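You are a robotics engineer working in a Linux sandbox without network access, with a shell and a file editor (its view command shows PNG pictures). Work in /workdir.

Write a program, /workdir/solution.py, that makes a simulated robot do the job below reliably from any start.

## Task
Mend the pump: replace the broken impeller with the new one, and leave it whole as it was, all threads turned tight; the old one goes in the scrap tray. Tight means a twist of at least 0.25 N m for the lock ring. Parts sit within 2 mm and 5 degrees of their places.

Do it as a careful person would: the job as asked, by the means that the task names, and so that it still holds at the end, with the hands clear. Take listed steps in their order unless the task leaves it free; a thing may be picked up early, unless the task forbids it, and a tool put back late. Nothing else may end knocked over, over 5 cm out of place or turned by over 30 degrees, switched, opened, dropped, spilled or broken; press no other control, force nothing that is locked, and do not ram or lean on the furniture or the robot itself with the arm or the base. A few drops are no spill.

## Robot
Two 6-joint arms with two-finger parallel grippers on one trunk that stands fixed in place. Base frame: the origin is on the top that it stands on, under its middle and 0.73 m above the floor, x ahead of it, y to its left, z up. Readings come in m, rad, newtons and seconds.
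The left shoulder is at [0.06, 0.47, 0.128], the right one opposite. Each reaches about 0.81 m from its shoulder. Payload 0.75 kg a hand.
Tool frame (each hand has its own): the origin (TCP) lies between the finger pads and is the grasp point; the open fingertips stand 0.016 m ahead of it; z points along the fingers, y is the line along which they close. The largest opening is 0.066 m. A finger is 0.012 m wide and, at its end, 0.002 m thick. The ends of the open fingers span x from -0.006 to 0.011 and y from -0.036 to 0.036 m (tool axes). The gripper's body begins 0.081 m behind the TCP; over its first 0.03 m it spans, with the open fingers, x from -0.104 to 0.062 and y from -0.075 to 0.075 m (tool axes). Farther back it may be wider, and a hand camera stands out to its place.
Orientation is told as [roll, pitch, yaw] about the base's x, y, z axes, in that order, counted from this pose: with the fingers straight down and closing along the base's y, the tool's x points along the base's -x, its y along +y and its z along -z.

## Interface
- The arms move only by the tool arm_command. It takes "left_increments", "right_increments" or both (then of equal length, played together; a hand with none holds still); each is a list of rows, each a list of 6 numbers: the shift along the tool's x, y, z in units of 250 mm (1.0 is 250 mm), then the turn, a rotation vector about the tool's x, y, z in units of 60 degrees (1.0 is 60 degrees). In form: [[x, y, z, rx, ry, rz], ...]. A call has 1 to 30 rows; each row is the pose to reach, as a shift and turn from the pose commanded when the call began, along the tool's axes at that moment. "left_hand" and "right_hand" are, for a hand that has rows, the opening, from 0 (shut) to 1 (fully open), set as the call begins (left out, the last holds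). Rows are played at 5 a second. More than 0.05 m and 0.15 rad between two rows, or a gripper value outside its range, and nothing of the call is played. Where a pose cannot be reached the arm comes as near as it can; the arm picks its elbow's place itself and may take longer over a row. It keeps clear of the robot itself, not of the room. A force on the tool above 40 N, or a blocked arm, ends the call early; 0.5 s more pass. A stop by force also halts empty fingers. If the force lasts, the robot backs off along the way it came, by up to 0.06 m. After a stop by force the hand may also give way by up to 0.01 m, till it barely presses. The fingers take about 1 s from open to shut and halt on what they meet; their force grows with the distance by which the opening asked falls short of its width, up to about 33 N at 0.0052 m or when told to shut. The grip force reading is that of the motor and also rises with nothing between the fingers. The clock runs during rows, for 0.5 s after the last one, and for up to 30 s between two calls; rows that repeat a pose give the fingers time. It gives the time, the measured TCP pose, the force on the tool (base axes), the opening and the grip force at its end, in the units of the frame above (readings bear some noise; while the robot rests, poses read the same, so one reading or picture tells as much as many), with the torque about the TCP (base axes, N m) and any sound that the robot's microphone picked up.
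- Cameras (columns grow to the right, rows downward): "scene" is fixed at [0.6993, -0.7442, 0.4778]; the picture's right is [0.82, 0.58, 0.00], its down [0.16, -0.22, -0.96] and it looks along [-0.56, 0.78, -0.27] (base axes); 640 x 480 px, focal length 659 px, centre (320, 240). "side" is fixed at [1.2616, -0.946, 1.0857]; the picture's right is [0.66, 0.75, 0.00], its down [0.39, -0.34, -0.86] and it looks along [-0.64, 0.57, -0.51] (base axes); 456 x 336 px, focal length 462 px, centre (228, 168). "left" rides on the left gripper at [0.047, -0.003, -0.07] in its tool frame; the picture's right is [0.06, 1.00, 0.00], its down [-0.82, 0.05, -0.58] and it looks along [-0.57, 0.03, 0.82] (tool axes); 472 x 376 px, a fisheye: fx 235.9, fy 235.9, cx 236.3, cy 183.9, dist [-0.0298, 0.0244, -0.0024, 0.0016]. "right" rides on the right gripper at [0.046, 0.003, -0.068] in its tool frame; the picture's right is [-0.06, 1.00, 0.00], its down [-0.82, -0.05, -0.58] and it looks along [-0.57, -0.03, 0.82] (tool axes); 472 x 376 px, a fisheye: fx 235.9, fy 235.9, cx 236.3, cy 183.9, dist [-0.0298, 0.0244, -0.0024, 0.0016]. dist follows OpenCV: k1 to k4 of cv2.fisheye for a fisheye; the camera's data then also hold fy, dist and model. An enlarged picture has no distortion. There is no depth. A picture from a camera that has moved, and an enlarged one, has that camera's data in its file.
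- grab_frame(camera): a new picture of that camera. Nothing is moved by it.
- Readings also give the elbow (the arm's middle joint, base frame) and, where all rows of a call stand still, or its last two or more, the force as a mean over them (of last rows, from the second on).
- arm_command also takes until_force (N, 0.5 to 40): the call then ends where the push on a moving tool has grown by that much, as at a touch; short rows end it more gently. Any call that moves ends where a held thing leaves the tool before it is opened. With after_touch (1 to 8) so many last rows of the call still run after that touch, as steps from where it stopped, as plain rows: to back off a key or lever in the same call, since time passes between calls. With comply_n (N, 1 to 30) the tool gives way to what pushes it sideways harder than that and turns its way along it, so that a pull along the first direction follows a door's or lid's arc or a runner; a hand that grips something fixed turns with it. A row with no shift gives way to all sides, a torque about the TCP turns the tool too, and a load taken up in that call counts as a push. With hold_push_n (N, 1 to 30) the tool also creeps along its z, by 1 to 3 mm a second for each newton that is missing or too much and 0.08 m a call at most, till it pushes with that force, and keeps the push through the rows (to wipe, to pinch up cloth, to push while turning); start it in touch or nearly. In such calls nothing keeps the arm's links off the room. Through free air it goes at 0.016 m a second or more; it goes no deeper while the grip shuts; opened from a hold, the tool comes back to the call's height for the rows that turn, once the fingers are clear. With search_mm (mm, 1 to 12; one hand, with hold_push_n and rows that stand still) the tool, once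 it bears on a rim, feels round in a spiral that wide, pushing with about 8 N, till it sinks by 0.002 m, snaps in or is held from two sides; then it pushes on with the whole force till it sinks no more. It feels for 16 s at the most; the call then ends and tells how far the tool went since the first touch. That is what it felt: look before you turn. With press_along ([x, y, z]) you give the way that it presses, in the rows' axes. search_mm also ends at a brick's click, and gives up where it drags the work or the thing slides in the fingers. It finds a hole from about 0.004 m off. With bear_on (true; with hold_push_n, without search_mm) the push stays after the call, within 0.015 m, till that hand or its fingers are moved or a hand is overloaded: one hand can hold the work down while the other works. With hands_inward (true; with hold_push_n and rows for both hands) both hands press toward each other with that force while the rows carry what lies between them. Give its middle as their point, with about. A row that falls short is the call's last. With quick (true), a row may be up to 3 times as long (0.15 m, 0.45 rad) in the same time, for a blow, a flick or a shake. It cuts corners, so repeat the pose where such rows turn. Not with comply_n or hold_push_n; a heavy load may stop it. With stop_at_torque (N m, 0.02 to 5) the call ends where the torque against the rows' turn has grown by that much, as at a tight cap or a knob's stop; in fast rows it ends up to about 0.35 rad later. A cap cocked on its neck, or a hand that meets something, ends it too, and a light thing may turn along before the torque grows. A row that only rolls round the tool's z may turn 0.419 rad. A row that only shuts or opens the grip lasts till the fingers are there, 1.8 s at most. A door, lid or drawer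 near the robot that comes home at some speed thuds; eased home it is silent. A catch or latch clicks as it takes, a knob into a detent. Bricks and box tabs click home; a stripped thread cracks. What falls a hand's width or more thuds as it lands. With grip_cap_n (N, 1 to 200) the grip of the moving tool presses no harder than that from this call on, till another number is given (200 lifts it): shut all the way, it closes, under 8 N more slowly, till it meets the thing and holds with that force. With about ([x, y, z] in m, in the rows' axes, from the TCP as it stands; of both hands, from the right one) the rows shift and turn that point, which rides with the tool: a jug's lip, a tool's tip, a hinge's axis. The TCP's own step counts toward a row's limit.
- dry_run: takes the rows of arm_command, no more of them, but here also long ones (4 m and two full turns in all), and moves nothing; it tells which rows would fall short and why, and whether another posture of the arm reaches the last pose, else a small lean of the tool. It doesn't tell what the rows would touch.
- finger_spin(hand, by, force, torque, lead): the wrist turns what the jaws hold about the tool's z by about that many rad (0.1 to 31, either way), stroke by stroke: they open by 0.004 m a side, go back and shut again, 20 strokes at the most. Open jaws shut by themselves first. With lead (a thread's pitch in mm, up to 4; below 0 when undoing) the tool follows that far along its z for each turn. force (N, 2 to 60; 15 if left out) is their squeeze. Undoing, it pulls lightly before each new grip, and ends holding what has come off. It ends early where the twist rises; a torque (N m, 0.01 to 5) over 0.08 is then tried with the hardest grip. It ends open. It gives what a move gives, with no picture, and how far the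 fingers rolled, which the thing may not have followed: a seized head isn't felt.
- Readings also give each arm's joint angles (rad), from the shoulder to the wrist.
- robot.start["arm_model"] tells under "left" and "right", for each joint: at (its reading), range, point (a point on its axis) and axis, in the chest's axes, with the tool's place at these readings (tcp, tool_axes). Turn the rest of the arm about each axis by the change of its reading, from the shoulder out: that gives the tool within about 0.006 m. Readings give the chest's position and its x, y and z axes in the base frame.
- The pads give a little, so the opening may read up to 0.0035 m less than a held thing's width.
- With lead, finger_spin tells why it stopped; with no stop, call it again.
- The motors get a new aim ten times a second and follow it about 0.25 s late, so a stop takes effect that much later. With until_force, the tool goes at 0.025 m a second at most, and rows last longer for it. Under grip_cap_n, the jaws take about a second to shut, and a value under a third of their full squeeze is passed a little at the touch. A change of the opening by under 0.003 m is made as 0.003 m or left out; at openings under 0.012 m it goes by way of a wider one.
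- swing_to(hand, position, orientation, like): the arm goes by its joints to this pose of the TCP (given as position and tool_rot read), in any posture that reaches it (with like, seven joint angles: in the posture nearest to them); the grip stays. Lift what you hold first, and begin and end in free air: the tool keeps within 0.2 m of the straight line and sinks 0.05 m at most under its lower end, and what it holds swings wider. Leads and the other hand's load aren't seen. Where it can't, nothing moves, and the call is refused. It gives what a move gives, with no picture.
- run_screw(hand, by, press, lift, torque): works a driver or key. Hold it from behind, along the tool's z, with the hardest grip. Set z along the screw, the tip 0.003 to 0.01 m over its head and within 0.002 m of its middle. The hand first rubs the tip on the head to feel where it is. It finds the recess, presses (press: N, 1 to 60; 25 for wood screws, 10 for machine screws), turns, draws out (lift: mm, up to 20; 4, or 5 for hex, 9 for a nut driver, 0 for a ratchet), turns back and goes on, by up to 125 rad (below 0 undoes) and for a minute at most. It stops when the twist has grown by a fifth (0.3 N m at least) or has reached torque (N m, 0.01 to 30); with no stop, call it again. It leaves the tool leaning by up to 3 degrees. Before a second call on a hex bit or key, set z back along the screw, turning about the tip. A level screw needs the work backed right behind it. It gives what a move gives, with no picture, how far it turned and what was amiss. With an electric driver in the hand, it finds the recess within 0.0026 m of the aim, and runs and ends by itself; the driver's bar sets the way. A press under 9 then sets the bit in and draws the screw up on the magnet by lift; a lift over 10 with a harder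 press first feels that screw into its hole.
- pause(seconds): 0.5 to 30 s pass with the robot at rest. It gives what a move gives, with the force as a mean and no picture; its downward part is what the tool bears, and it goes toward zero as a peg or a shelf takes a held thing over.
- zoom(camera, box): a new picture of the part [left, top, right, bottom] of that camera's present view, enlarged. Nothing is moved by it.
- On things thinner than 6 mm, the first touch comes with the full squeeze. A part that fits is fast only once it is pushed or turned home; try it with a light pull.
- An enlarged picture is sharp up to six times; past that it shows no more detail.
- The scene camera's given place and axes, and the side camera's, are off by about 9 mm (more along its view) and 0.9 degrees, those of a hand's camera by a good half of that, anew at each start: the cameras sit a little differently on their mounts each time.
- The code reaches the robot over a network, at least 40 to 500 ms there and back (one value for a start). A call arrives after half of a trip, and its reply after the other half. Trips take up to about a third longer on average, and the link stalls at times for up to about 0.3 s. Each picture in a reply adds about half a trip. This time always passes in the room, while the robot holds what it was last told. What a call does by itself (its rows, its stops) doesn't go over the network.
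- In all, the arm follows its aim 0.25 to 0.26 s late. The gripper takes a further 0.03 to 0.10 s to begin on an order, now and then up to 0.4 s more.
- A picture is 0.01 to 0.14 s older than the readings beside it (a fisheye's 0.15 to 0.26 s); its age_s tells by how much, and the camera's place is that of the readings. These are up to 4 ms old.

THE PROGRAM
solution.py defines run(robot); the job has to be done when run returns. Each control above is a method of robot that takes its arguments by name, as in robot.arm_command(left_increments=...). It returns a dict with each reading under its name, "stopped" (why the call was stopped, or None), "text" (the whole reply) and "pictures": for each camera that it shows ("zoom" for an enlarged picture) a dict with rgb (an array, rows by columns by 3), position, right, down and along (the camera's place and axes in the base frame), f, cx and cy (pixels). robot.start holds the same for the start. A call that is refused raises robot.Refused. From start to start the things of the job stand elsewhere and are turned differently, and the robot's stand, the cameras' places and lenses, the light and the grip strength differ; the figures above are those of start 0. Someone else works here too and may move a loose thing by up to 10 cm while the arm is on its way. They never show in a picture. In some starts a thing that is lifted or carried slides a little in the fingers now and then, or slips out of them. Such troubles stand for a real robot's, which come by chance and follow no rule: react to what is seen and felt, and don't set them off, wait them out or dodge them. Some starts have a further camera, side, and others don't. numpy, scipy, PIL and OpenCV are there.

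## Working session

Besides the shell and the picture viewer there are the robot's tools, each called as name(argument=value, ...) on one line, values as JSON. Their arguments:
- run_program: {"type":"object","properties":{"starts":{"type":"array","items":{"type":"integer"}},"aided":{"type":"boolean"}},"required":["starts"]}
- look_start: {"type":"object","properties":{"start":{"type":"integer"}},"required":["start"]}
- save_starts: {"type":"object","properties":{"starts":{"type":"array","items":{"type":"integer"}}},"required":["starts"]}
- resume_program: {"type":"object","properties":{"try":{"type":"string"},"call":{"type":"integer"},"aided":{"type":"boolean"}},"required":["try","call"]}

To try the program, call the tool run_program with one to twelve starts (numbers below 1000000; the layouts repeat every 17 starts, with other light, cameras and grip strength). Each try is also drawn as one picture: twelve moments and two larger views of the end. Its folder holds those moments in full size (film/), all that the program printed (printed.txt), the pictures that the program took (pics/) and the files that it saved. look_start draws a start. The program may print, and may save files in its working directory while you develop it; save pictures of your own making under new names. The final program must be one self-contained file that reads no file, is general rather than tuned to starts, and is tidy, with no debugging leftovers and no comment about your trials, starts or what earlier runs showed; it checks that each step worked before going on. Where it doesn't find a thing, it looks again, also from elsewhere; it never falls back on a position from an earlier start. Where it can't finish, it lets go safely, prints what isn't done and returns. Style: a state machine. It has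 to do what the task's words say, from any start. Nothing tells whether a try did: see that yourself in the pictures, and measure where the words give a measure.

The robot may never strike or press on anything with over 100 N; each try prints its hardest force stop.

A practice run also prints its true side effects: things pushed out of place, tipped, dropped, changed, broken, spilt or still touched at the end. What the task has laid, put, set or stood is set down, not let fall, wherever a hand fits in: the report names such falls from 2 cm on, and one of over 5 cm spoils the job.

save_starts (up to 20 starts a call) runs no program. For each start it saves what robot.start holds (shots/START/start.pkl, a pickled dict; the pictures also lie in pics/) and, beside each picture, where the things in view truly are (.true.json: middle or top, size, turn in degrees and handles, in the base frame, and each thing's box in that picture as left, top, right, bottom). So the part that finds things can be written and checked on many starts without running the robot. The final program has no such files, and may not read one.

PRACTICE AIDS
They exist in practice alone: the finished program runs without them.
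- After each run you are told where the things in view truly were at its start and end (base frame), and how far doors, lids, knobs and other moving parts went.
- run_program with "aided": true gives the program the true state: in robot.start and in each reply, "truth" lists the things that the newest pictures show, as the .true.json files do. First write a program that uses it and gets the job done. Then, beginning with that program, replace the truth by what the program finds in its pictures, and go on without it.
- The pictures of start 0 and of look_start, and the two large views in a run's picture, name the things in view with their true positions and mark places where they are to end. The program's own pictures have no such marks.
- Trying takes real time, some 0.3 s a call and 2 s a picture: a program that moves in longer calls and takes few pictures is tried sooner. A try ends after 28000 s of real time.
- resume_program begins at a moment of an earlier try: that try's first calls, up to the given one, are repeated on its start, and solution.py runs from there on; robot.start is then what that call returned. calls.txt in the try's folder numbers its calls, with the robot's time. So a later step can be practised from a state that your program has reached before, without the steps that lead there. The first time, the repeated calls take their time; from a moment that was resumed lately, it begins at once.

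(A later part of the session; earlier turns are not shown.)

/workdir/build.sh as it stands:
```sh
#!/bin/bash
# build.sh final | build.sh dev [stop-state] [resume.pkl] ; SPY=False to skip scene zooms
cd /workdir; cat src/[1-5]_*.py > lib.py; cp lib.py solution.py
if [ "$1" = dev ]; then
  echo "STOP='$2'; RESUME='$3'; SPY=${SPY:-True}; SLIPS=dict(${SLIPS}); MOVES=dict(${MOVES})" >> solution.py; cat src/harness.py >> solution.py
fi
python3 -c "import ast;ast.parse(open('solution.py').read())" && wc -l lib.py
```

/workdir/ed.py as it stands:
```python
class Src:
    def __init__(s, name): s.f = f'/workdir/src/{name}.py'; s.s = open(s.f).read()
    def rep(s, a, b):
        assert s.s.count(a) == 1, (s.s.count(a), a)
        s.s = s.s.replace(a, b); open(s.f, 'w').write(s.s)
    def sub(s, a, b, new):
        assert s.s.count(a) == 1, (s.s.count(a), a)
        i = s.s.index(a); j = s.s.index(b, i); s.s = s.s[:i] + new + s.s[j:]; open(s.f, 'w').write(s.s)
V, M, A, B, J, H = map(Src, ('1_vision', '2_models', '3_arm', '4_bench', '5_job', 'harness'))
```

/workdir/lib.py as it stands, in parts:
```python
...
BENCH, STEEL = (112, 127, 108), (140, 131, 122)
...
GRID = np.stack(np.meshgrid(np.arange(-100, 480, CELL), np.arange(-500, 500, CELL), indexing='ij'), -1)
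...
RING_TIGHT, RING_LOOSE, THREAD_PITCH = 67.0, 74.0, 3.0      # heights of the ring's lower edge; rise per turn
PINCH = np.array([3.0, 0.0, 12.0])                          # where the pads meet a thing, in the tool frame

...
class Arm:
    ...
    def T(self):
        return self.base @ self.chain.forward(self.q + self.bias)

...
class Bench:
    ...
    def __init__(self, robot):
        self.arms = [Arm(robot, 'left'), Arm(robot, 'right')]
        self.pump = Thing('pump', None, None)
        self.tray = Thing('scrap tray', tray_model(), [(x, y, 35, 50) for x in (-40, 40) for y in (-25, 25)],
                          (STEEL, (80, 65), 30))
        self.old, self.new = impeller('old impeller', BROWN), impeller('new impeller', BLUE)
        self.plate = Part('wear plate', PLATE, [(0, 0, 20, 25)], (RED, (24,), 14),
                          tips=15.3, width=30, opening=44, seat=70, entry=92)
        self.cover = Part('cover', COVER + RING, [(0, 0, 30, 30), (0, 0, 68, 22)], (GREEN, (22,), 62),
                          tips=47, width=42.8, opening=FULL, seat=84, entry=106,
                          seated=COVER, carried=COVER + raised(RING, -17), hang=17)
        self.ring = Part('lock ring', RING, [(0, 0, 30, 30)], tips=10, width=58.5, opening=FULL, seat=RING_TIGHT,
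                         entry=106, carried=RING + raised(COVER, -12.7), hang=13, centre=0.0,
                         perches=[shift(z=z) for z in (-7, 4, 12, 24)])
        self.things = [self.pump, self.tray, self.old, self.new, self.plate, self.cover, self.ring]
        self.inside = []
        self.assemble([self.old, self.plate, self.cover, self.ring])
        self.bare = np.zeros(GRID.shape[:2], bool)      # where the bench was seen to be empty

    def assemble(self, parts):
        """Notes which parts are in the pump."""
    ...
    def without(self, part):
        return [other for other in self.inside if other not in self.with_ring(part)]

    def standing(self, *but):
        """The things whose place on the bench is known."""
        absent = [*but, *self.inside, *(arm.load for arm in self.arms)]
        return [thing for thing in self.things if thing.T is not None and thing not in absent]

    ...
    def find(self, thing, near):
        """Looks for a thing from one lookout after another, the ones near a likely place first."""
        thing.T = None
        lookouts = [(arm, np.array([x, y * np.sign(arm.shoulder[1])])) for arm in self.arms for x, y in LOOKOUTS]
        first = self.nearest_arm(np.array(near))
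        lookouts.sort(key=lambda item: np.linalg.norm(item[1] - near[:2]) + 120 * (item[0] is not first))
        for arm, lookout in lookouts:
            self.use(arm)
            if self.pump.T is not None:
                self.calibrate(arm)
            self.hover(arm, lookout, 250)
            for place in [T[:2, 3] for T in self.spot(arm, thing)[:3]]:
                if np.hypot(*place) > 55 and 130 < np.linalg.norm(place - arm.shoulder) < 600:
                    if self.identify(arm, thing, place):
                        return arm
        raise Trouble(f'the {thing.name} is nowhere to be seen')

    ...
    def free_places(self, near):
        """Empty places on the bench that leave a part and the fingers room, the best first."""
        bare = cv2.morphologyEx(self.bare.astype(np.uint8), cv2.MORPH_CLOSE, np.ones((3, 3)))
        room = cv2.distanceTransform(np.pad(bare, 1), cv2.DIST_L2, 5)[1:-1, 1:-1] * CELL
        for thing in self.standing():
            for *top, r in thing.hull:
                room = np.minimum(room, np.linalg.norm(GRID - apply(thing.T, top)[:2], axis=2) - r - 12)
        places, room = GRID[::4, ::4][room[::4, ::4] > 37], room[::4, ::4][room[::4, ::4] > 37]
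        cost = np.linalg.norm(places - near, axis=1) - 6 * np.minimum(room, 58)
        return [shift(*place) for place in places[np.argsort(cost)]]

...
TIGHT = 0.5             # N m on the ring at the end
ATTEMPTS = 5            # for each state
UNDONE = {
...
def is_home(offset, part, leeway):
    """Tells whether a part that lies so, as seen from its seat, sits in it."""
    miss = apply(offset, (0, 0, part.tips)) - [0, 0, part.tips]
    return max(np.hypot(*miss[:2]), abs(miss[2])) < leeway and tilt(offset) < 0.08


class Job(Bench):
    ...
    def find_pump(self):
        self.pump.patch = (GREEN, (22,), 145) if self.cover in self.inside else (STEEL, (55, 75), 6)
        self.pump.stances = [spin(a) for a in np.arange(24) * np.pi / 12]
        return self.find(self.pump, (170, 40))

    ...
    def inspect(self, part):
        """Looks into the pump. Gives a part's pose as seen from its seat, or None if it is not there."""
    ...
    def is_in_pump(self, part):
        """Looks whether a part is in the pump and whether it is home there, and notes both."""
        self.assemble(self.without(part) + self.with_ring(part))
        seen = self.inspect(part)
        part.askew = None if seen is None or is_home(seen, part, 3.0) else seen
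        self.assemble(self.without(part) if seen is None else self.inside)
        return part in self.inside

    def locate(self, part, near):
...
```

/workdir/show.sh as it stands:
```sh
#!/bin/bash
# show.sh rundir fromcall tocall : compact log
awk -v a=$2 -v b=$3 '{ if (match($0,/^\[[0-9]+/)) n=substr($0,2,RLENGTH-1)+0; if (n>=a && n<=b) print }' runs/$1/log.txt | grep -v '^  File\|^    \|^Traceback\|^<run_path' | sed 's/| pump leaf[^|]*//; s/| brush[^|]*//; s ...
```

run_program(starts=[306,307,308,309,310,311,312,313], aided=true)

```text
start 306: the program ran to its end; ended at 848 s after 467 calls; force stops 0; side effects: none; picture: runs/051_start306/film.png
truly, at the start (base frame, m): new impeller middle [0.167, -0.095, 0.041], turned 113.0 degrees; pump cover middle [0.185, 0.05, 0.105], turned 90.0 degrees; lock ring middle [0.185, 0.05, 0.082], turned 90.0 degrees; inlet strainer middle [0.185, 0.05, 0.133], turned 90.0 degrees; scrap tray top [0.151, 0.262, 0.004], turned 66.0 degrees; scrap tray middle [0.151, 0.262, 0.018], turned 66.0 degrees; pump body middle [0.185, 0.05, 0.038], turned 90.0 degrees; pump parts board middle [0.13, -0.212, 0.019], turned 95.0 degrees
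truly, at the end (base frame, m): new impeller middle [0.184, 0.05, 0.056], turned 111.0 degrees; pump cover middle [0.184, 0.05, 0.105], turned 92.0 degrees; slip ring middle [0.184, 0.05, 0.09], turned 94.0 degrees; lock ring middle [0.185, 0.05, 0.082], turned 68.0 degrees; inlet strainer middle [0.184, 0.05, 0.133], turned 92.0 degrees; broken impeller middle [0.147, 0.266, 0.036], turned 90.0 degrees; scrap tray top [0.151, 0.262, 0.004], turned 66.0 degrees; scrap tray middle [0.151, 0.262, 0.018], turned 66.0 degrees; pump parts board middle [0.13, -0.212, 0.019], turned 95.0 degrees; pump body middle [0.185, 0.05, 0.038], turned 90.0 degrees
[267 464s] fit_plate: the pump is not where it was
[467 848s] The pump is mended.
[467 848s] end cpu 86

start 307: the program ran to its end; ended at 961 s after 488 calls; force stops 0; side effects: none; picture: runs/051_start307/film.png
truly, at the start (base frame, m): new impeller middle [0.213, -0.203, 0.041], turned -171.0 degrees; pump cover middle [0.185, 0.0, 0.105], turned 90.0 degrees; slip ring middle [0.185, 0.0, 0.09], turned 90.0 degrees; lock ring middle [0.185, 0.0, 0.082], turned 90.0 degrees; inlet strainer middle [0.185, 0.0, 0.133], turned 90.0 degrees; scrap tray top [0.175, 0.294, 0.004], turned 90.0 degrees; scrap tray middle [0.175, 0.294, 0.018], turned 90.0 degrees; pump body middle [0.185, 0.0, 0.038], turned 90.0 degrees
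truly, at the end (base frame, m): new impeller middle [0.185, 0.0, 0.056], turned -173.0 degrees; pump cover middle [0.185, -0.001, 0.105], turned 87.0 degrees; slip ring middle [0.185, -0.001, 0.09], turned 79.0 degrees; lock ring middle [0.185, 0.0, 0.082], turned 73.0 degrees; inlet strainer middle [0.185, -0.001, 0.133], turned 87.0 degrees; broken impeller middle [0.173, 0.294, 0.036], turned 90.0 degrees; scrap tray top [0.175, 0.293, 0.004], turned 90.0 degrees; scrap tray middle [0.175, 0.293, 0.018], turned 90.0 degrees; pump parts board middle [0.078, -0.234, 0.019], turned 92.0 degrees
[198 374s] fit_new: the right arm saw the pump too seldom to calibrate itself
[290 556s] fit_plate: the pump is not where it was
[488 961s] The pump is mended.
[488 961s] end cpu 106

start 308: the program ran to its end; ended at 907 s after 509 calls; force stops 0; side effects: none; picture: runs/051_start308/film.png
truly, at the start (base frame, m): new impeller middle [0.066, -0.156, 0.041], turned 103.0 degrees; pump cover middle [0.185, 0.05, 0.105], turned 90.0 degrees; lock ring middle [0.185, 0.05, 0.082], turned 90.0 degrees; inlet strainer middle [0.185, 0.05, 0.133], turned 90.0 degrees; scrap tray top [0.111, 0.255, 0.004], turned 114.0 degrees; pump body middle [0.185, 0.05, 0.038], turned 90.0 degrees; pump parts board middle [0.08, -0.209, 0.019], turned 86.0 degrees; scrap tray middle [0.111, 0.255, 0.018], turned 114.0 degrees
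truly, at the end (base frame, m): new impeller middle [0.185, 0.049, 0.056], turned 101.0 degrees; pump cover middle [0.185, 0.049, 0.105], turned 108.0 degrees; slip ring middle [0.186, 0.049, 0.09], turned 99.0 degrees; lock ring middle [0.185, 0.05, 0.082], turned 110.0 degrees; inlet strainer middle [0.185, 0.049, 0.133], turned 108.0 degrees; broken impeller middle [0.111, 0.258, 0.036], turned 92.0 degrees; scrap tray top [0.111, 0.255, 0.004], turned 114.0 degrees; scrap tray middle [0.111, 0.255, 0.018], turned 114.0 degrees; pump parts board middle [0.08, -0.209, 0.019], turned 86.0 degrees; pump body middle [0.185, 0.05, 0.038], turned 90.0 degrees
[338 577s] fit_top: the pump is not where it was
[407 710s] tighten: the pump is not where it was
[509 906s] The pump is mended.
[509 906s] end cpu 91

start 309: the program ran to its end; ended at 1096 s after 554 calls; force stops 0; side effects: none; picture: runs/051_start309/film.png
truly, at the start (base frame, m): new impeller middle [0.111, -0.175, 0.041], turned -3.0 degrees; pump cover middle [0.135, 0.0, 0.105], turned 90.0 degrees; slip ring middle [0.135, 0.0, 0.09], turned 90.0 degrees; lock ring middle [0.135, 0.0, 0.082], turned 90.0 degrees; inlet strainer middle [0.135, 0.0, 0.133], turned 90.0 degrees; scrap tray top [0.032, 0.176, 0.004], turned 86.0 degrees; pump body middle [0.135, 0.0, 0.038], turned 90.0 degrees; scrap tray middle [0.032, 0.176, 0.018], turned 86.0 degrees; pump parts board middle [0.083, -0.232, 0.019], turned 92.0 degrees
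truly, at the end (base frame, m): new impeller middle [0.135, 0.001, 0.056], turned -3.0 degrees; wear plate middle [0.135, 0.0, 0.08], turned 83.0 degrees; sealing ring middle [0.135, 0.0, 0.081], turned 83.0 degrees; pump cover middle [0.135, 0.0, 0.105], turned 136.0 degrees; slip ring middle [0.135, -0.001, 0.09], turned 107.0 degrees; lock ring middle [0.135, 0.0, 0.082], turned 138.0 degrees; inlet strainer middle [0.135, 0.0, 0.133], turned 136.0 degrees; broken impeller middle [0.033, 0.184, 0.036], turned 93.0 degrees; scrap tray top [0.032, 0.176, 0.004], turned 86.0 degrees; pump parts board middle [0.083, -0.232, 0.019], turned 92.0 degrees; scrap tray middle [0.032, 0.176, 0.018], turned 86.0 degrees
[40 90s] open_top: the pump is not where it was
[307 597s] fit_plate: the wear plate slipped out of the fingers
[386 744s] fit_top: the pump is not where it was
[554 1096s] The pump is mended.
[554 1096s] end cpu 115

start 310: the program ran to its end; ended at 945 s after 419 calls; force stops 0; side effects: none; picture: runs/051_start310/film.png
truly, at the start (base frame, m): new impeller middle [0.141, -0.158, 0.041], turned -161.0 degrees; pump cover middle [0.185, 0.05, 0.105], turned 90.0 degrees; lock ring middle [0.185, 0.05, 0.082], turned 90.0 degrees; inlet strainer middle [0.185, 0.05, 0.133], turned 90.0 degrees; scrap tray top [0.184, 0.298, 0.004], turned 108.0 degrees; pump body middle [0.185, 0.05, 0.038], turned 90.0 degrees; scrap tray middle [0.184, 0.298, 0.018], turned 108.0 degrees; pump parts board middle [0.097, -0.222, 0.019], turned 81.0 degrees
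truly, at the end (base frame, m): new impeller middle [0.185, 0.05, 0.056], turned -167.0 degrees; wear plate middle [0.184, 0.05, 0.08], turned 87.0 degrees; sealing ring middle [0.184, 0.05, 0.081], turned 83.0 degrees; pump cover middle [0.184, 0.05, 0.105], turned 88.0 degrees; slip ring middle [0.185, 0.05, 0.09], turned 89.0 degrees; lock ring middle [0.185, 0.05, 0.082], turned 83.0 degrees; inlet strainer middle [0.184, 0.05, 0.133], turned 88.0 degrees; broken impeller middle [0.182, 0.301, 0.036], turned 98.0 degrees; scrap tray top [0.184, 0.298, 0.004], turned 108.0 degrees; scrap tray middle [0.184, 0.298, 0.018], turned 108.0 degrees; pump parts board middle [0.097, -0.222, 0.019], turned 81.0 degrees; pump body middle [0.185, 0.05, 0.038], turned 90.0 degrees
[419 945s] The pump is mended.
[419 945s] end cpu 75

start 311: the program ran to its end; ended at 882 s after 439 calls; force stops 0; side effects: none; picture: runs/051_start311/film.png
truly, at the start (base frame, m): new impeller middle [0.288, -0.037, 0.018], turned -45.0 degrees; pump cover middle [0.185, 0.05, 0.105], turned 90.0 degrees; slip ring middle [0.185, 0.05, 0.09], turned 90.0 degrees; lock ring middle [0.185, 0.05, 0.082], turned 90.0 degrees; inlet strainer middle [0.185, 0.05, 0.133], turned 90.0 degrees; scrap tray top [0.131, 0.281, 0.004], turned 102.0 degrees; scrap tray middle [0.131, 0.281, 0.018], turned 102.0 degrees; pump body middle [0.185, 0.05, 0.038], turned 90.0 degrees; pump parts board middle [0.123, -0.222, 0.019], turned 94.0 degrees
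truly, at the end (base frame, m): new impeller middle [0.185, 0.05, 0.056], turned 161.0 degrees; pump cover middle [0.186, 0.05, 0.105], turned 86.0 degrees; slip ring middle [0.186, 0.049, 0.09], turned 80.0 degrees; lock ring middle [0.185, 0.05, 0.082], turned 64.0 degrees; inlet strainer middle [0.186, 0.05, 0.133], turned 86.0 degrees; broken impeller middle [0.128, 0.285, 0.036], turned 90.0 degrees; scrap tray top [0.131, 0.281, 0.004], turned 102.0 degrees; scrap tray middle [0.131, 0.281, 0.018], turned 102.0 degrees; pump parts board middle [0.123, -0.222, 0.019], turned 94.0 degrees; pump body middle [0.185, 0.05, 0.038], turned 90.0 degrees
[38 82s] open_top: the pump is not where it was
[338 664s] tighten: the pump is not where it was
[439 882s] The pump is mended.
[439 882s] end cpu 89

start 312: the program ran to its end; ended at 865 s after 485 calls; force stops 0; side effects: none; picture: runs/051_start312/film.png
truly, at the start (base frame, m): new impeller middle [0.087, -0.183, 0.041], turned -174.0 degrees; pump cover middle [0.185, 0.05, 0.105], turned 90.0 degrees; lock ring middle [0.185, 0.05, 0.082], turned 90.0 degrees; inlet strainer middle [0.185, 0.05, 0.133], turned 90.0 degrees; scrap tray top [0.074, 0.264, 0.004], turned 96.0 degrees; pump body middle [0.185, 0.05, 0.038], turned 90.0 degrees; scrap tray middle [0.074, 0.264, 0.018], turned 96.0 degrees; pump parts board middle [0.095, -0.218, 0.019], turned 93.0 degrees
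truly, at the end (base frame, m): new impeller middle [0.186, 0.05, 0.056], turned -175.0 degrees; pump cover middle [0.186, 0.049, 0.105], turned 88.0 degrees; slip ring middle [0.185, 0.05, 0.09], turned 86.0 degrees; lock ring middle [0.185, 0.05, 0.082], turned 71.0 degrees; inlet strainer middle [0.186, 0.049, 0.133], turned 88.0 degrees; broken impeller middle [0.074, 0.267, 0.036], turned 91.0 degrees; scrap tray top [0.074, 0.264, 0.004], turned 96.0 degrees; scrap tray middle [0.074, 0.264, 0.018], turned 96.0 degrees; pump parts board middle [0.095, -0.218, 0.019], turned 93.0 degrees; pump body middle [0.185, 0.05, 0.038], turned 90.0 degrees
[38 77s] open_top: the pump is not where it was
[290 504s] fit_plate: the pump is not where it was
[485 865s] The pump is mended.
[485 865s] end cpu 90

start 313: the program ran to its end; ended at 1179 s after 563 calls; force stops 0; side effects: none; picture: runs/051_start313/film.png
truly, at the start (base frame, m): new impeller middle [0.167, -0.229, 0.041], turned -178.0 degrees; pump cover middle [0.185, 0.05, 0.105], turned 90.0 degrees; slip ring middle [0.185, 0.05, 0.09], turned 90.0 degrees; lock ring middle [0.185, 0.05, 0.082], turned 90.0 degrees; inlet strainer middle [0.185, 0.05, 0.133], turned 90.0 degrees; scrap tray top [0.071, 0.242, 0.004], turned 76.0 degrees; pump body middle [0.185, 0.05, 0.038], turned 90.0 degrees; scrap tray middle [0.071, 0.242, 0.018], turned 76.0 degrees
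truly, at the end (base frame, m): new impeller middle [0.185, 0.05, 0.056], turned 147.0 degrees; pump cover middle [0.185, 0.05, 0.105], turned 85.0 degrees; slip ring middle [0.185, 0.05, 0.09], turned 85.0 degrees; lock ring middle [0.185, 0.05, 0.082], turned 79.0 degrees; inlet strainer middle [0.185, 0.05, 0.133], turned 85.0 degrees; broken impeller middle [0.072, 0.246, 0.036], turned 90.0 degrees; scrap tray top [0.071, 0.242, 0.004], turned 76.0 degrees; pump parts board middle [0.076, -0.223, 0.019], turned 95.0 degrees; scrap tray middle [0.071, 0.242, 0.018], turned 76.0 degrees; pump body middle [0.185, 0.05, 0.038], turned 90.0 degrees
[232 470s] fit_new: the new impeller slipped out of the fingers
[240 490s] fit_new: the pump is not where it was
[253 521s] fit_new: the new impeller does not sit in its place
[295 618s] fit_new: the new impeller does not go down to its place
[463 957s] tighten: the pump is not where it was
[563 1178s] The pump is mended.
[563 1178s] end cpu 121
```

```bash
cd /workdir; for s in 306 307 308 309 310 311 312 313; do echo "## $s"; grep "INJECT\|  snug\|  tight" runs/051_start$s/log.txt | sed 's/  */ /g' | cut -c1-60 | tr '\n' ';'; echo; done; ./show.sh 051_start309 440 560 250 | grep "stroke\|snug\|tight\|inspected\|released" | sed 's/body.*| pump cove/ pump cove/' | cut -c1-170
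```

```text
## 306
[187 318s] INJECT pump move 35 0;[244 429s] INJECT pump move 46 226;[244 429s] INJECT move wear plate;[336 600s] INJECT move cover;[452 820s] snug tq -0.21 idle 0.07 [178. 50.1 94.1] t179.5 y;[458 827s] tight 0.57 [178.2 50. 93.7] t179.3 y-8;
## 307
[183 336s] INJECT pump move 45 177;[270 527s] INJECT pump move 67 260;[270 527s] INJECT move wear plate;[354 694s] INJECT move cover;[474 933s] snug tq -0.29 idle 0.07 [180.4 2.4 91.9] t179.2 y;[479 939s] tight 0.55 [180.5 2.5 91.3] t178.6 y-5;
## 308
[211 371s] INJECT pass_over;[281 489s] INJECT move wear plate;[317 546s] INJECT pump move 62 145;[317 546s] INJECT move cover;[403 701s] INJECT pump move 44 98;[494 880s] snug tq -0.28 idle 0.05 [179.5 53.7 94. ] t179.7 ;[500 887s] tight 0.50 [179.3 53.9 92.9] t178.8 y-6;
## 309
[34 75s] INJECT pump move 65 143;[224 439s] INJECT pass_over;[295 576s] INJECT move wear plate;[365 709s] INJECT pump move 48 108;[365 709s] INJECT move cover;[539 1065s] snug tq -0.35 idle 0.08 [125.2 -4.9 90.2] t179.4;[545 1073s] tight 0.55 [125. -4.8 89.9] t179.9 y-17;
## 310
[132 288s] INJECT pump move 34 4;[244 538s] INJECT pump move 37 205;[244 538s] INJECT move wear plate;[285 634s] INJECT move cover;[405 913s] snug tq -0.23 idle 0.05 [180. 49.3 92. ] t179.6 y;[410 921s] tight 0.53 [180. 49.4 91.5] t178.8 y-8;
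## 311
[34 73s] INJECT pump move 47 113;[254 503s] INJECT move wear plate;[294 581s] INJECT move cover;[334 654s] INJECT pump move 65 39;[425 853s] snug tq -0.26 idle 0.07 [187. 52.8 91.4] t179.6 y;[430 860s] tight 0.53 [187.3 52.9 91. ] t179.2 y-6;
## 312
[34 68s] INJECT pump move 63 262;[270 477s] INJECT pump move 43 354;[270 477s] INJECT move wear plate;[355 626s] INJECT move cover;[471 839s] snug tq -0.32 idle 0.06 [186.6 54.2 92. ] t179.4 ;[476 845s] tight 0.57 [186.7 54.2 91.6] t179.2 y-4;
## 313
[191 376s] INJECT pump move 38 308;[211 427s] INJECT pass_over;[387 808s] INJECT move wear plate;[424 878s] INJECT move cover;[459 946s] INJECT pump move 36 64;[550 1150s] snug tq -0.29 idle 0.05 [189.2 57.5 91.6] t179.6;[554 1156s] tight 0.51 [189.3 57.4 90.9] t179.8 y-3;
[450 884s] TRUTH released  pump cove [ -1 -1 105] t0 | slip ring [ 0 -1 91] t0 | lock ring [ 0 0 89] t0 | inlet str [ -1 -1 133] t0 | broken im [-102 184 
[452 887s] inspected cover (array([ 0.1, -0.2, -0.2]), (0.5))
[452 887s] ===== tighten cpu 104
[454 892s] inspected lock ring (array([0.6, 0.1, 0.1]), (1.1))
[471 934s] stroke end tq 0.03 [124.9 -4.5 98.1] t179.3 y-131
[472 934s] TRUTH stroke  pump cove [ -1 -1 105] t0 | slip ring [ 0 -1 91] t0 | lock ring [ 0 0 88] t0 | inlet str [ -1 -1 133] t0 | broken im [-102 184 36
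[490 968s] stroke end tq 0.08 [124.8 -4.8 94.3] t179.0 y-131
[491 968s] TRUTH stroke  pump cove [ -1 -1 105] t0 | slip ring [ 0 -1 91] t0 | lock ring [ 0 0 86] t0 | inlet str [ -1 -1 133] t0 | broken im [-102 184 36
[508 1003s] stroke end tq 0.09 [124.4 -5. 93.6] t179.5 y-131
[509 1003s] TRUTH stroke  pump cove [ -1 -1 105] t0 | slip ring [ 0 -1 91] t0 | lock ring [ 0 0 84] t0 | inlet str [ -1 -1 133] t0 | broken im [-102 184 3
[524 1039s] stroke end tq 0.09 [123.8 -5.5 94.1] t179.6 y-130
[525 1039s] TRUTH stroke  pump cove [ -1 -1 105] t0 | slip ring [ 0 -1 91] t0 | lock ring [ 0 0 83] t0 | inlet str [ -1 -1 133] t0 | broken im [-102 184 3
[539 1065s] snug tq -0.35 idle 0.08 [125.2 -4.9 90.2] t179.4 y-10
[545 1073s] tight 0.55 [125. -4.8 89.9] t179.9 y-17
[545 1073s] stroke end tq 0.64 [125. -4.8 89.9] t179.9 y-17
[546 1073s] TRUTH stroke  pump cove [ 0 0 105] t0 | slip ring [ 0 -1 90] t0 | lock ring [ 0 0 82] t0 | inlet str [ 0 0 133] t0 | broken im [-102 184 36] t
[551 1084s] inspected lock ring (array([ 0.4, 0.2, -0.1]), (0.8))
[553 1088s] inspected cover (array([-0., 0., -0.]), (0.2))
```

```bash
cd /workdir && ./show.sh 051_start313 222 345 200 | grep -v "patches\|colour\|see_inside\|settled\|Traceback\|^$" | sed 's/| wear plat.*//' | cut -c1-150 | head -70
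```

```text
[222 452s] see new impeller 0.91 d [-0.4 -1. 2.5 0. -0. 0. ] [ 202.6 -253.8 7.4] t0.2 y0
[224 455s] see new impeller 0.90 d [ 0.5 0.1 0.4 -0. -0.1 0. ] [ 203.1 -253.7 7.9] t0.3 y0
[227 459s] see new impeller 0.80 d [ 0. -0.1 -0.5 -0.1 -0.2 -0. ] [ 203.2 -253.9 7.3] t0.5 y0
[231 466s] closed new impeller w 10.6 hold [-0.8 0. -1.2]
[232 470s] STOP stopped in row 11 (right hand): the held thing left the tool; the commanded pose is now the measured one
[232 470s] >>> fit_new: the new impeller slipped out of the fingers
[233 470s] TRUTH trouble body [185. 50.] 90.0 | new impel [ -20 -282 41] t0 
[235 476s] ===== fit_new cpu 49
[238 484s] see_pump pump 0.10 d [-1.3 0.5 0. 0. -0. -2.1] [212.7 28.3 0. ] t0.0 y-1
[238 484s] see_pump fingers 0.15 d [-17.9 13.3 -1.1 -0. 0.2 0.8] 
[240 490s] see_pump pump 0.12 d [ 3.8 -4.8 0.5 -0.1 -0. 3.3] [217.7 22.8 0.5] t0.1 y5
[240 490s] see_pump fingers 0.17 d [-21. 15.6 -0.7 -0. 0.1 1.1] 
[240 490s] >>> fit_new: the pump is not where it was
[249 507s] identify pump 0.68 d [ 0.9 0.1 0.5 -0.1 0.1 1.5] [190.4 57.4 0.1] t0.2 y1
[249 507s] identify pump 0.67 d [ 0.8 0.1 0.5 -0.1 0.1 16.4] [190.3 57.4 0.1] t0.2 y1
[249 507s] identify pump 0.68 d [ -0.9 0.7 -0.3 -0.1 0. -13.4] [190.5 57.3 -0.2] t0.1 y2
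[249 507s] identify pump 0.27 d [-0.9 0.7 0.1 -0.3 0. 1.8] [190.4 57.2 0.1] t0.3 y-163
[249 507s] ===== fit_new cpu 57
[251 515s] see_pump pump 0.55 d [-0.7 0.3 0.1 -0. 0. -0.2] [189.8 57.7 0.1] t0.0 y1
[253 521s] see_pump pump 0.53 d [ 0.6 -0.1 0.2 0. -0.1 0. ] [190.6 57.6 0.2] t0.1 y1
[253 521s] inspected new impeller False
[253 521s] >>> fit_new: the new impeller does not sit in its place
[254 521s] TRUTH trouble body [185. 50.] 90.0 | new impel [ -20 -282 41] t0 
[256 530s] ===== fit_new cpu 62
[258 534s] see_pump pump 0.56 d [-0.4 -0. 0.2 -0.1 -0. 0. ] [190.1 57.5 0.2] t0.1 y1
[260 540s] see_pump pump 0.54 d [ 0.2 0.3 0.3 0. -0.1 0. ] [190.5 57.9 0.3] t0.1 y1
[260 540s] inspected new impeller False
[266 555s] identify new impeller 0.95 d [-0.6 -0.7 4.3 -0.1 -0.3 0. ] [ 200.7 -255.2 5. ] t0.3 y0
[266 555s] identify new impeller 0.41 d [ 2.1 0.6 -4.9 0. 0.1 -0.4] [ 240.6 -250.1 6.6] t72.1 y180
[266 555s] identify new impeller 0.33 d [-0.1 0.2 -2.2 0. -0. -1.7] [ 236. -238.5 9.4] t72.2 y-159
[266 555s] identify new impeller 0.27 d [ 5.1 4.8 -6.1 -0.1 0.1 -0.6] [ 233.1 -222.2 5.5] t72.0 y-136
[266 555s] plan new impeller None
[273 572s] plan new impeller None
[273 572s] plan new impeller None
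[273 572s] plan new impeller None
[273 572s] plan new impeller None
[273 572s] plan new impeller None
[273 572s] plan new impeller None
[273 572s] plan new impeller ('right', (55.9), '[ 201.2 -252.1 71. ] t179.7 y75', '[268.8 -49.1 66. ] t180.0 y75')
[277 583s] see new impeller 0.96 d [-0.4 -0.6 2.9 0. -0. 0. ] [ 200.3 -255.8 7.9] t0.3 y0
[279 586s] see new impeller 0.84 d [ 0.2 0.2 -0.9 0.1 -0.2 0. ] [ 200.6 -255.5 7. ] t0.5 y0
[282 591s] see new impeller 0.77 d [ 0. 0. 0.3 0. -0.1 0. ] [ 200.7 -255.5 7.2] t0.6 y0
[284 595s] closed new impeller w 10.6 hold [ 0.4 0. -0.8]
[286 598s] see_load new impeller 0.80 d [ 0.2 0.1 -0.4 0.5 -0.4 0. ] [ 199.7 -258.1 26.4] t0.8 y-0
[287 598s] TRUTH picked body [185. 50.] 90.0 | new impel [ -21 -284 60] t1 
[289 604s] see_load new impeller 0.76 d [ 0.1 -0. -0.3 0.3 -0.4 -0. ] [269. -55.2 17.9] t0.4 y0
[291 610s] lowered new impeller rest 8.2 xy [0.6 2.8] f [-0.7, -0.6, 10.9]
[293 614s] lowered new impeller rest 8.2 xy [0.7 2.8] f [1.8, 6.1, 16.4]
[295 618s] lowered new impeller rest 8.2 xy [0.8 3. ] f [0.8, 4.7, 16.7]
[295 618s] >>> fit_new: the new impeller does not go down to its place
[296 618s] TRUTH trouble body [185. 50.] 90.0 | new impel [ 52 -79 40] t4 
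[304 636s] see_load new impeller 0.78 d [ 0.4 0.1 -0.7 -0.4 1.1 0. ] [ 259.3 -425.6 21.3] t1.0 y-36
[307 644s] lowered new impeller rest -0.4 xy [0.5 0.9] f [-0.1, -0.8, 3.5]
[311 650s] see new impeller 0.95 d [-2.2 -0.7 -1.5 0. -0.2 0. ] [ 258.8 -428.3 -1.5] t0.2 y-35
[313 656s] ===== fit_new cpu 76
[313 656s] plan new impeller None
[319 667s] plan new impeller None
[319 667s] plan new impeller None
[319 667s] plan new impeller None
[319 667s] plan new impeller None
[319 667s] plan new impeller None
[319 667s] plan new impeller ('right', (53.4), '[ 259.6 -425.5 64.5] t179.8 y70', '[269. -49.2 66. ] t180.0 y70')
[323 678s] see new impeller 0.95 d [-0.1 0.1 1.1 0. -0. 0. ] [ 258.7 -428.2 -0.4] t0.3 y-35
[325 681s] see new impeller 0.94 d [ 0.4 0.2 -1. 0.1 -0.1 0. ] [ 259.1 -428. -1.4] t0.4 y-35
[328 686s] see new impeller 0.89 d [ 0. 0.4 -0.2 0.2 -0. 0. ] [ 259.1 -427.5 -1.5] t0.6 y-35
[330 690s] closed new impeller w 10.6 hold [ 0.6 0. -0.2]
[332 693s] see_load new impeller 0.73 d [ 0.2 0.2 -0.2 -0. -0.3 0. ] [ 259.3 -427.6 19.5] t1.2 y-35
[335 701s] see_load new impeller 0.75 d [ 0.1 0. -0.2 -0.1 -0.1 0. ] [268.3 -51.5 21.3] t1.0 y-36
[337 707s] lowered new impeller rest 8.6 xy [-0.3 3.1] f [1.4, 3.7, 16.1]
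[341 716s] lowered new impeller rest 0.7 xy [-0.3 1.3] f [1.0, 2.9, 16.8]
```

```bash
cd /workdir && python3 - <<'E'
from ed import *
J.rep("""        seen = self.inspect(part)
        part.askew = None if seen is None or is_home(seen, part, 3.0) else seen
        self.assemble(self.without(part) if seen is None else self.inside)
        return part in self.inside
""","""        seen = None
        try:
            seen = self.inspect(part)
        finally:
            part.askew = None if seen is None or is_home(seen, part, 3.0) else seen
            self.assemble(self.without(part) if seen is None else self.inside)
        return part in self.inside
""")
J.rep("ATTEMPTS = 5 ","ATTEMPTS = 7 ")
M.rep("PINCH = np.array([3.0","PUMP_FOOT, TRAY_FOOT = (55, 75), (80, 65)                   # half lengths of their bases\nPINCH = np.array([3.0")
B.rep("(STEEL, (80, 65), 30)","(STEEL, TRAY_FOOT, 30)")
J.rep("(STEEL, (55, 75), 6)","(STEEL, PUMP_FOOT, 6)")
B.rep("""        for thing in self.standing():
            for *top, r in thing.hull:
                room =""","""        if self.pump.T is not None:
            from_pump = (GRID - self.pump.T[:2, 3]) @ self.pump.T[:2, :2]
            room = np.minimum(room, np.linalg.norm(np.maximum(np.abs(from_pump) - PUMP_FOOT, 0), axis=2))
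        for thing in self.standing():
            for *top, r in thing.hull:
                room =""")
E
./build.sh final; awk 'length > 120 {print FILENAME": "FNR": "length": "$0}' src/[1-5]_*.py | cut -c1-190
```

```text
1600 lib.py
src/2_models.py: 29: 122:               box(STEEL, (-26.4, 26.4), (-72.4, -58), (8, 37.5)), box(STEEL, (-23, 23), (-58, 18), (8, 36), traced=False),
src/2_models.py: 30: 122:               Tube(CREAM, 25.8, 48.4, 75, 20.1), Tube(CREAM, 7.1, 22, 57.5, T=spout), Tube(CREAM, 8, 50.5, 55.5, T=spout),
src/2_models.py: 49: 121: SHADOW = [Tube(DARK, 19.75, 51, 74.5, 19.7), Tube(DARK, 19.7, 51.1, 51.2)]      # of a part that is caught in the chamber
src/3_arm.py: 17: 121:         self.points, self.axes = (np.array(model['point'])[JOINTS] + chest) * 1000, unit(np.array(model['axis'])[JOINTS])
src/3_arm.py: 120: 123:             rows = [(twist(start @ self.chain.forward(q)) / np.repeat([250, np.pi / 3], 3)).tolist() for q in aims[:count]]
src/3_arm.py: 215: 122:         u, v = np.clip(fisheye(self.lens, apply(inv(self.T @ self.mount), point)), half, size - half).astype(int).tolist()
src/3_arm.py: 243: 127:         guesses = sorted((slide(view, fingers, shift(*depth * view.T[:3, 2]) @ self.T, [], 14) for depth in range(-30, 31, 4)),
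src/4_bench.py: 69: 123:         return arm.solids(arm.load not in but) + [s for thing in self.standing(*but) for s in moved(thing.solids, thing.T)]
src/4_bench.py: 119: 124:             room = min(self.clearance(T, balls) for leg in zip(way, way[1:]) for T in arm.line(*leg, np.linspace(0, 1, 20)))
src/4_bench.py: 179: 121:                            (spread, spread, min(spread, 5), lean, lean, spread / 50), shift(*apply(thing.T, (0, 0, 25))))
src/4_bench.py: 224: 125:             fits = [measure(view, thing.solids, T, others, (8, 8, 10, 0.02, 0.02, 0.2), shift(*apply(T, (0, 0, height / 2))))
src/4_bench.py: 227: 125:             fits = [measure_leaning(view, thing.solids, T, others, shift(*apply(T, (0, 0, height)))) for T, _ in guesses[:4]]
src/4_bench.py: 264: 126:         for back, across, above, turn, lean in ((45, 0, 75, 0, 0), (0, 0, 50, 0, 0), (0, 0, 50, 1.5, 0), (30, 0, 50, -0.6, 0),
src/4_bench.py: 380: 122:         arm.trace([goal @ spin(0.55 * k) @ shift(radius * min(1, k / 10, (27 - k) / 3), 0, height - 2.5) @ spin(-0.55 * k)
src/5_job.py: 86: 121:             return inv(seat) @ T, share - doubt if share > PROVEN - 0.08 and has_colour(view, part.mark, T, lit) else 0.0
src/5_job.py: 88: 125:         rest = BODY + [solid for other in self.inside if other is not part for solid in moved(other.seated, other.in_pump())]
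src/5_job.py: 94: 123:             guesses = sorted((slide(view, bright, seat @ perch, shaded, 6) for perch in part.perches), key=lambda g: -g[1])
src/5_job.py: 203: 124:                                 (2, 2, 2, 0.015, 0.015, 0.06), below @ shift(z=75)) for z in (0, rise)), key=lambda f: f[1])
src/5_job.py: 294: 126:             _, arm, grip, _ = self.plan(self.plate, upright(self.pump.T) @ shift(z=self.plate.seat), self.pump, [self.worker])
```

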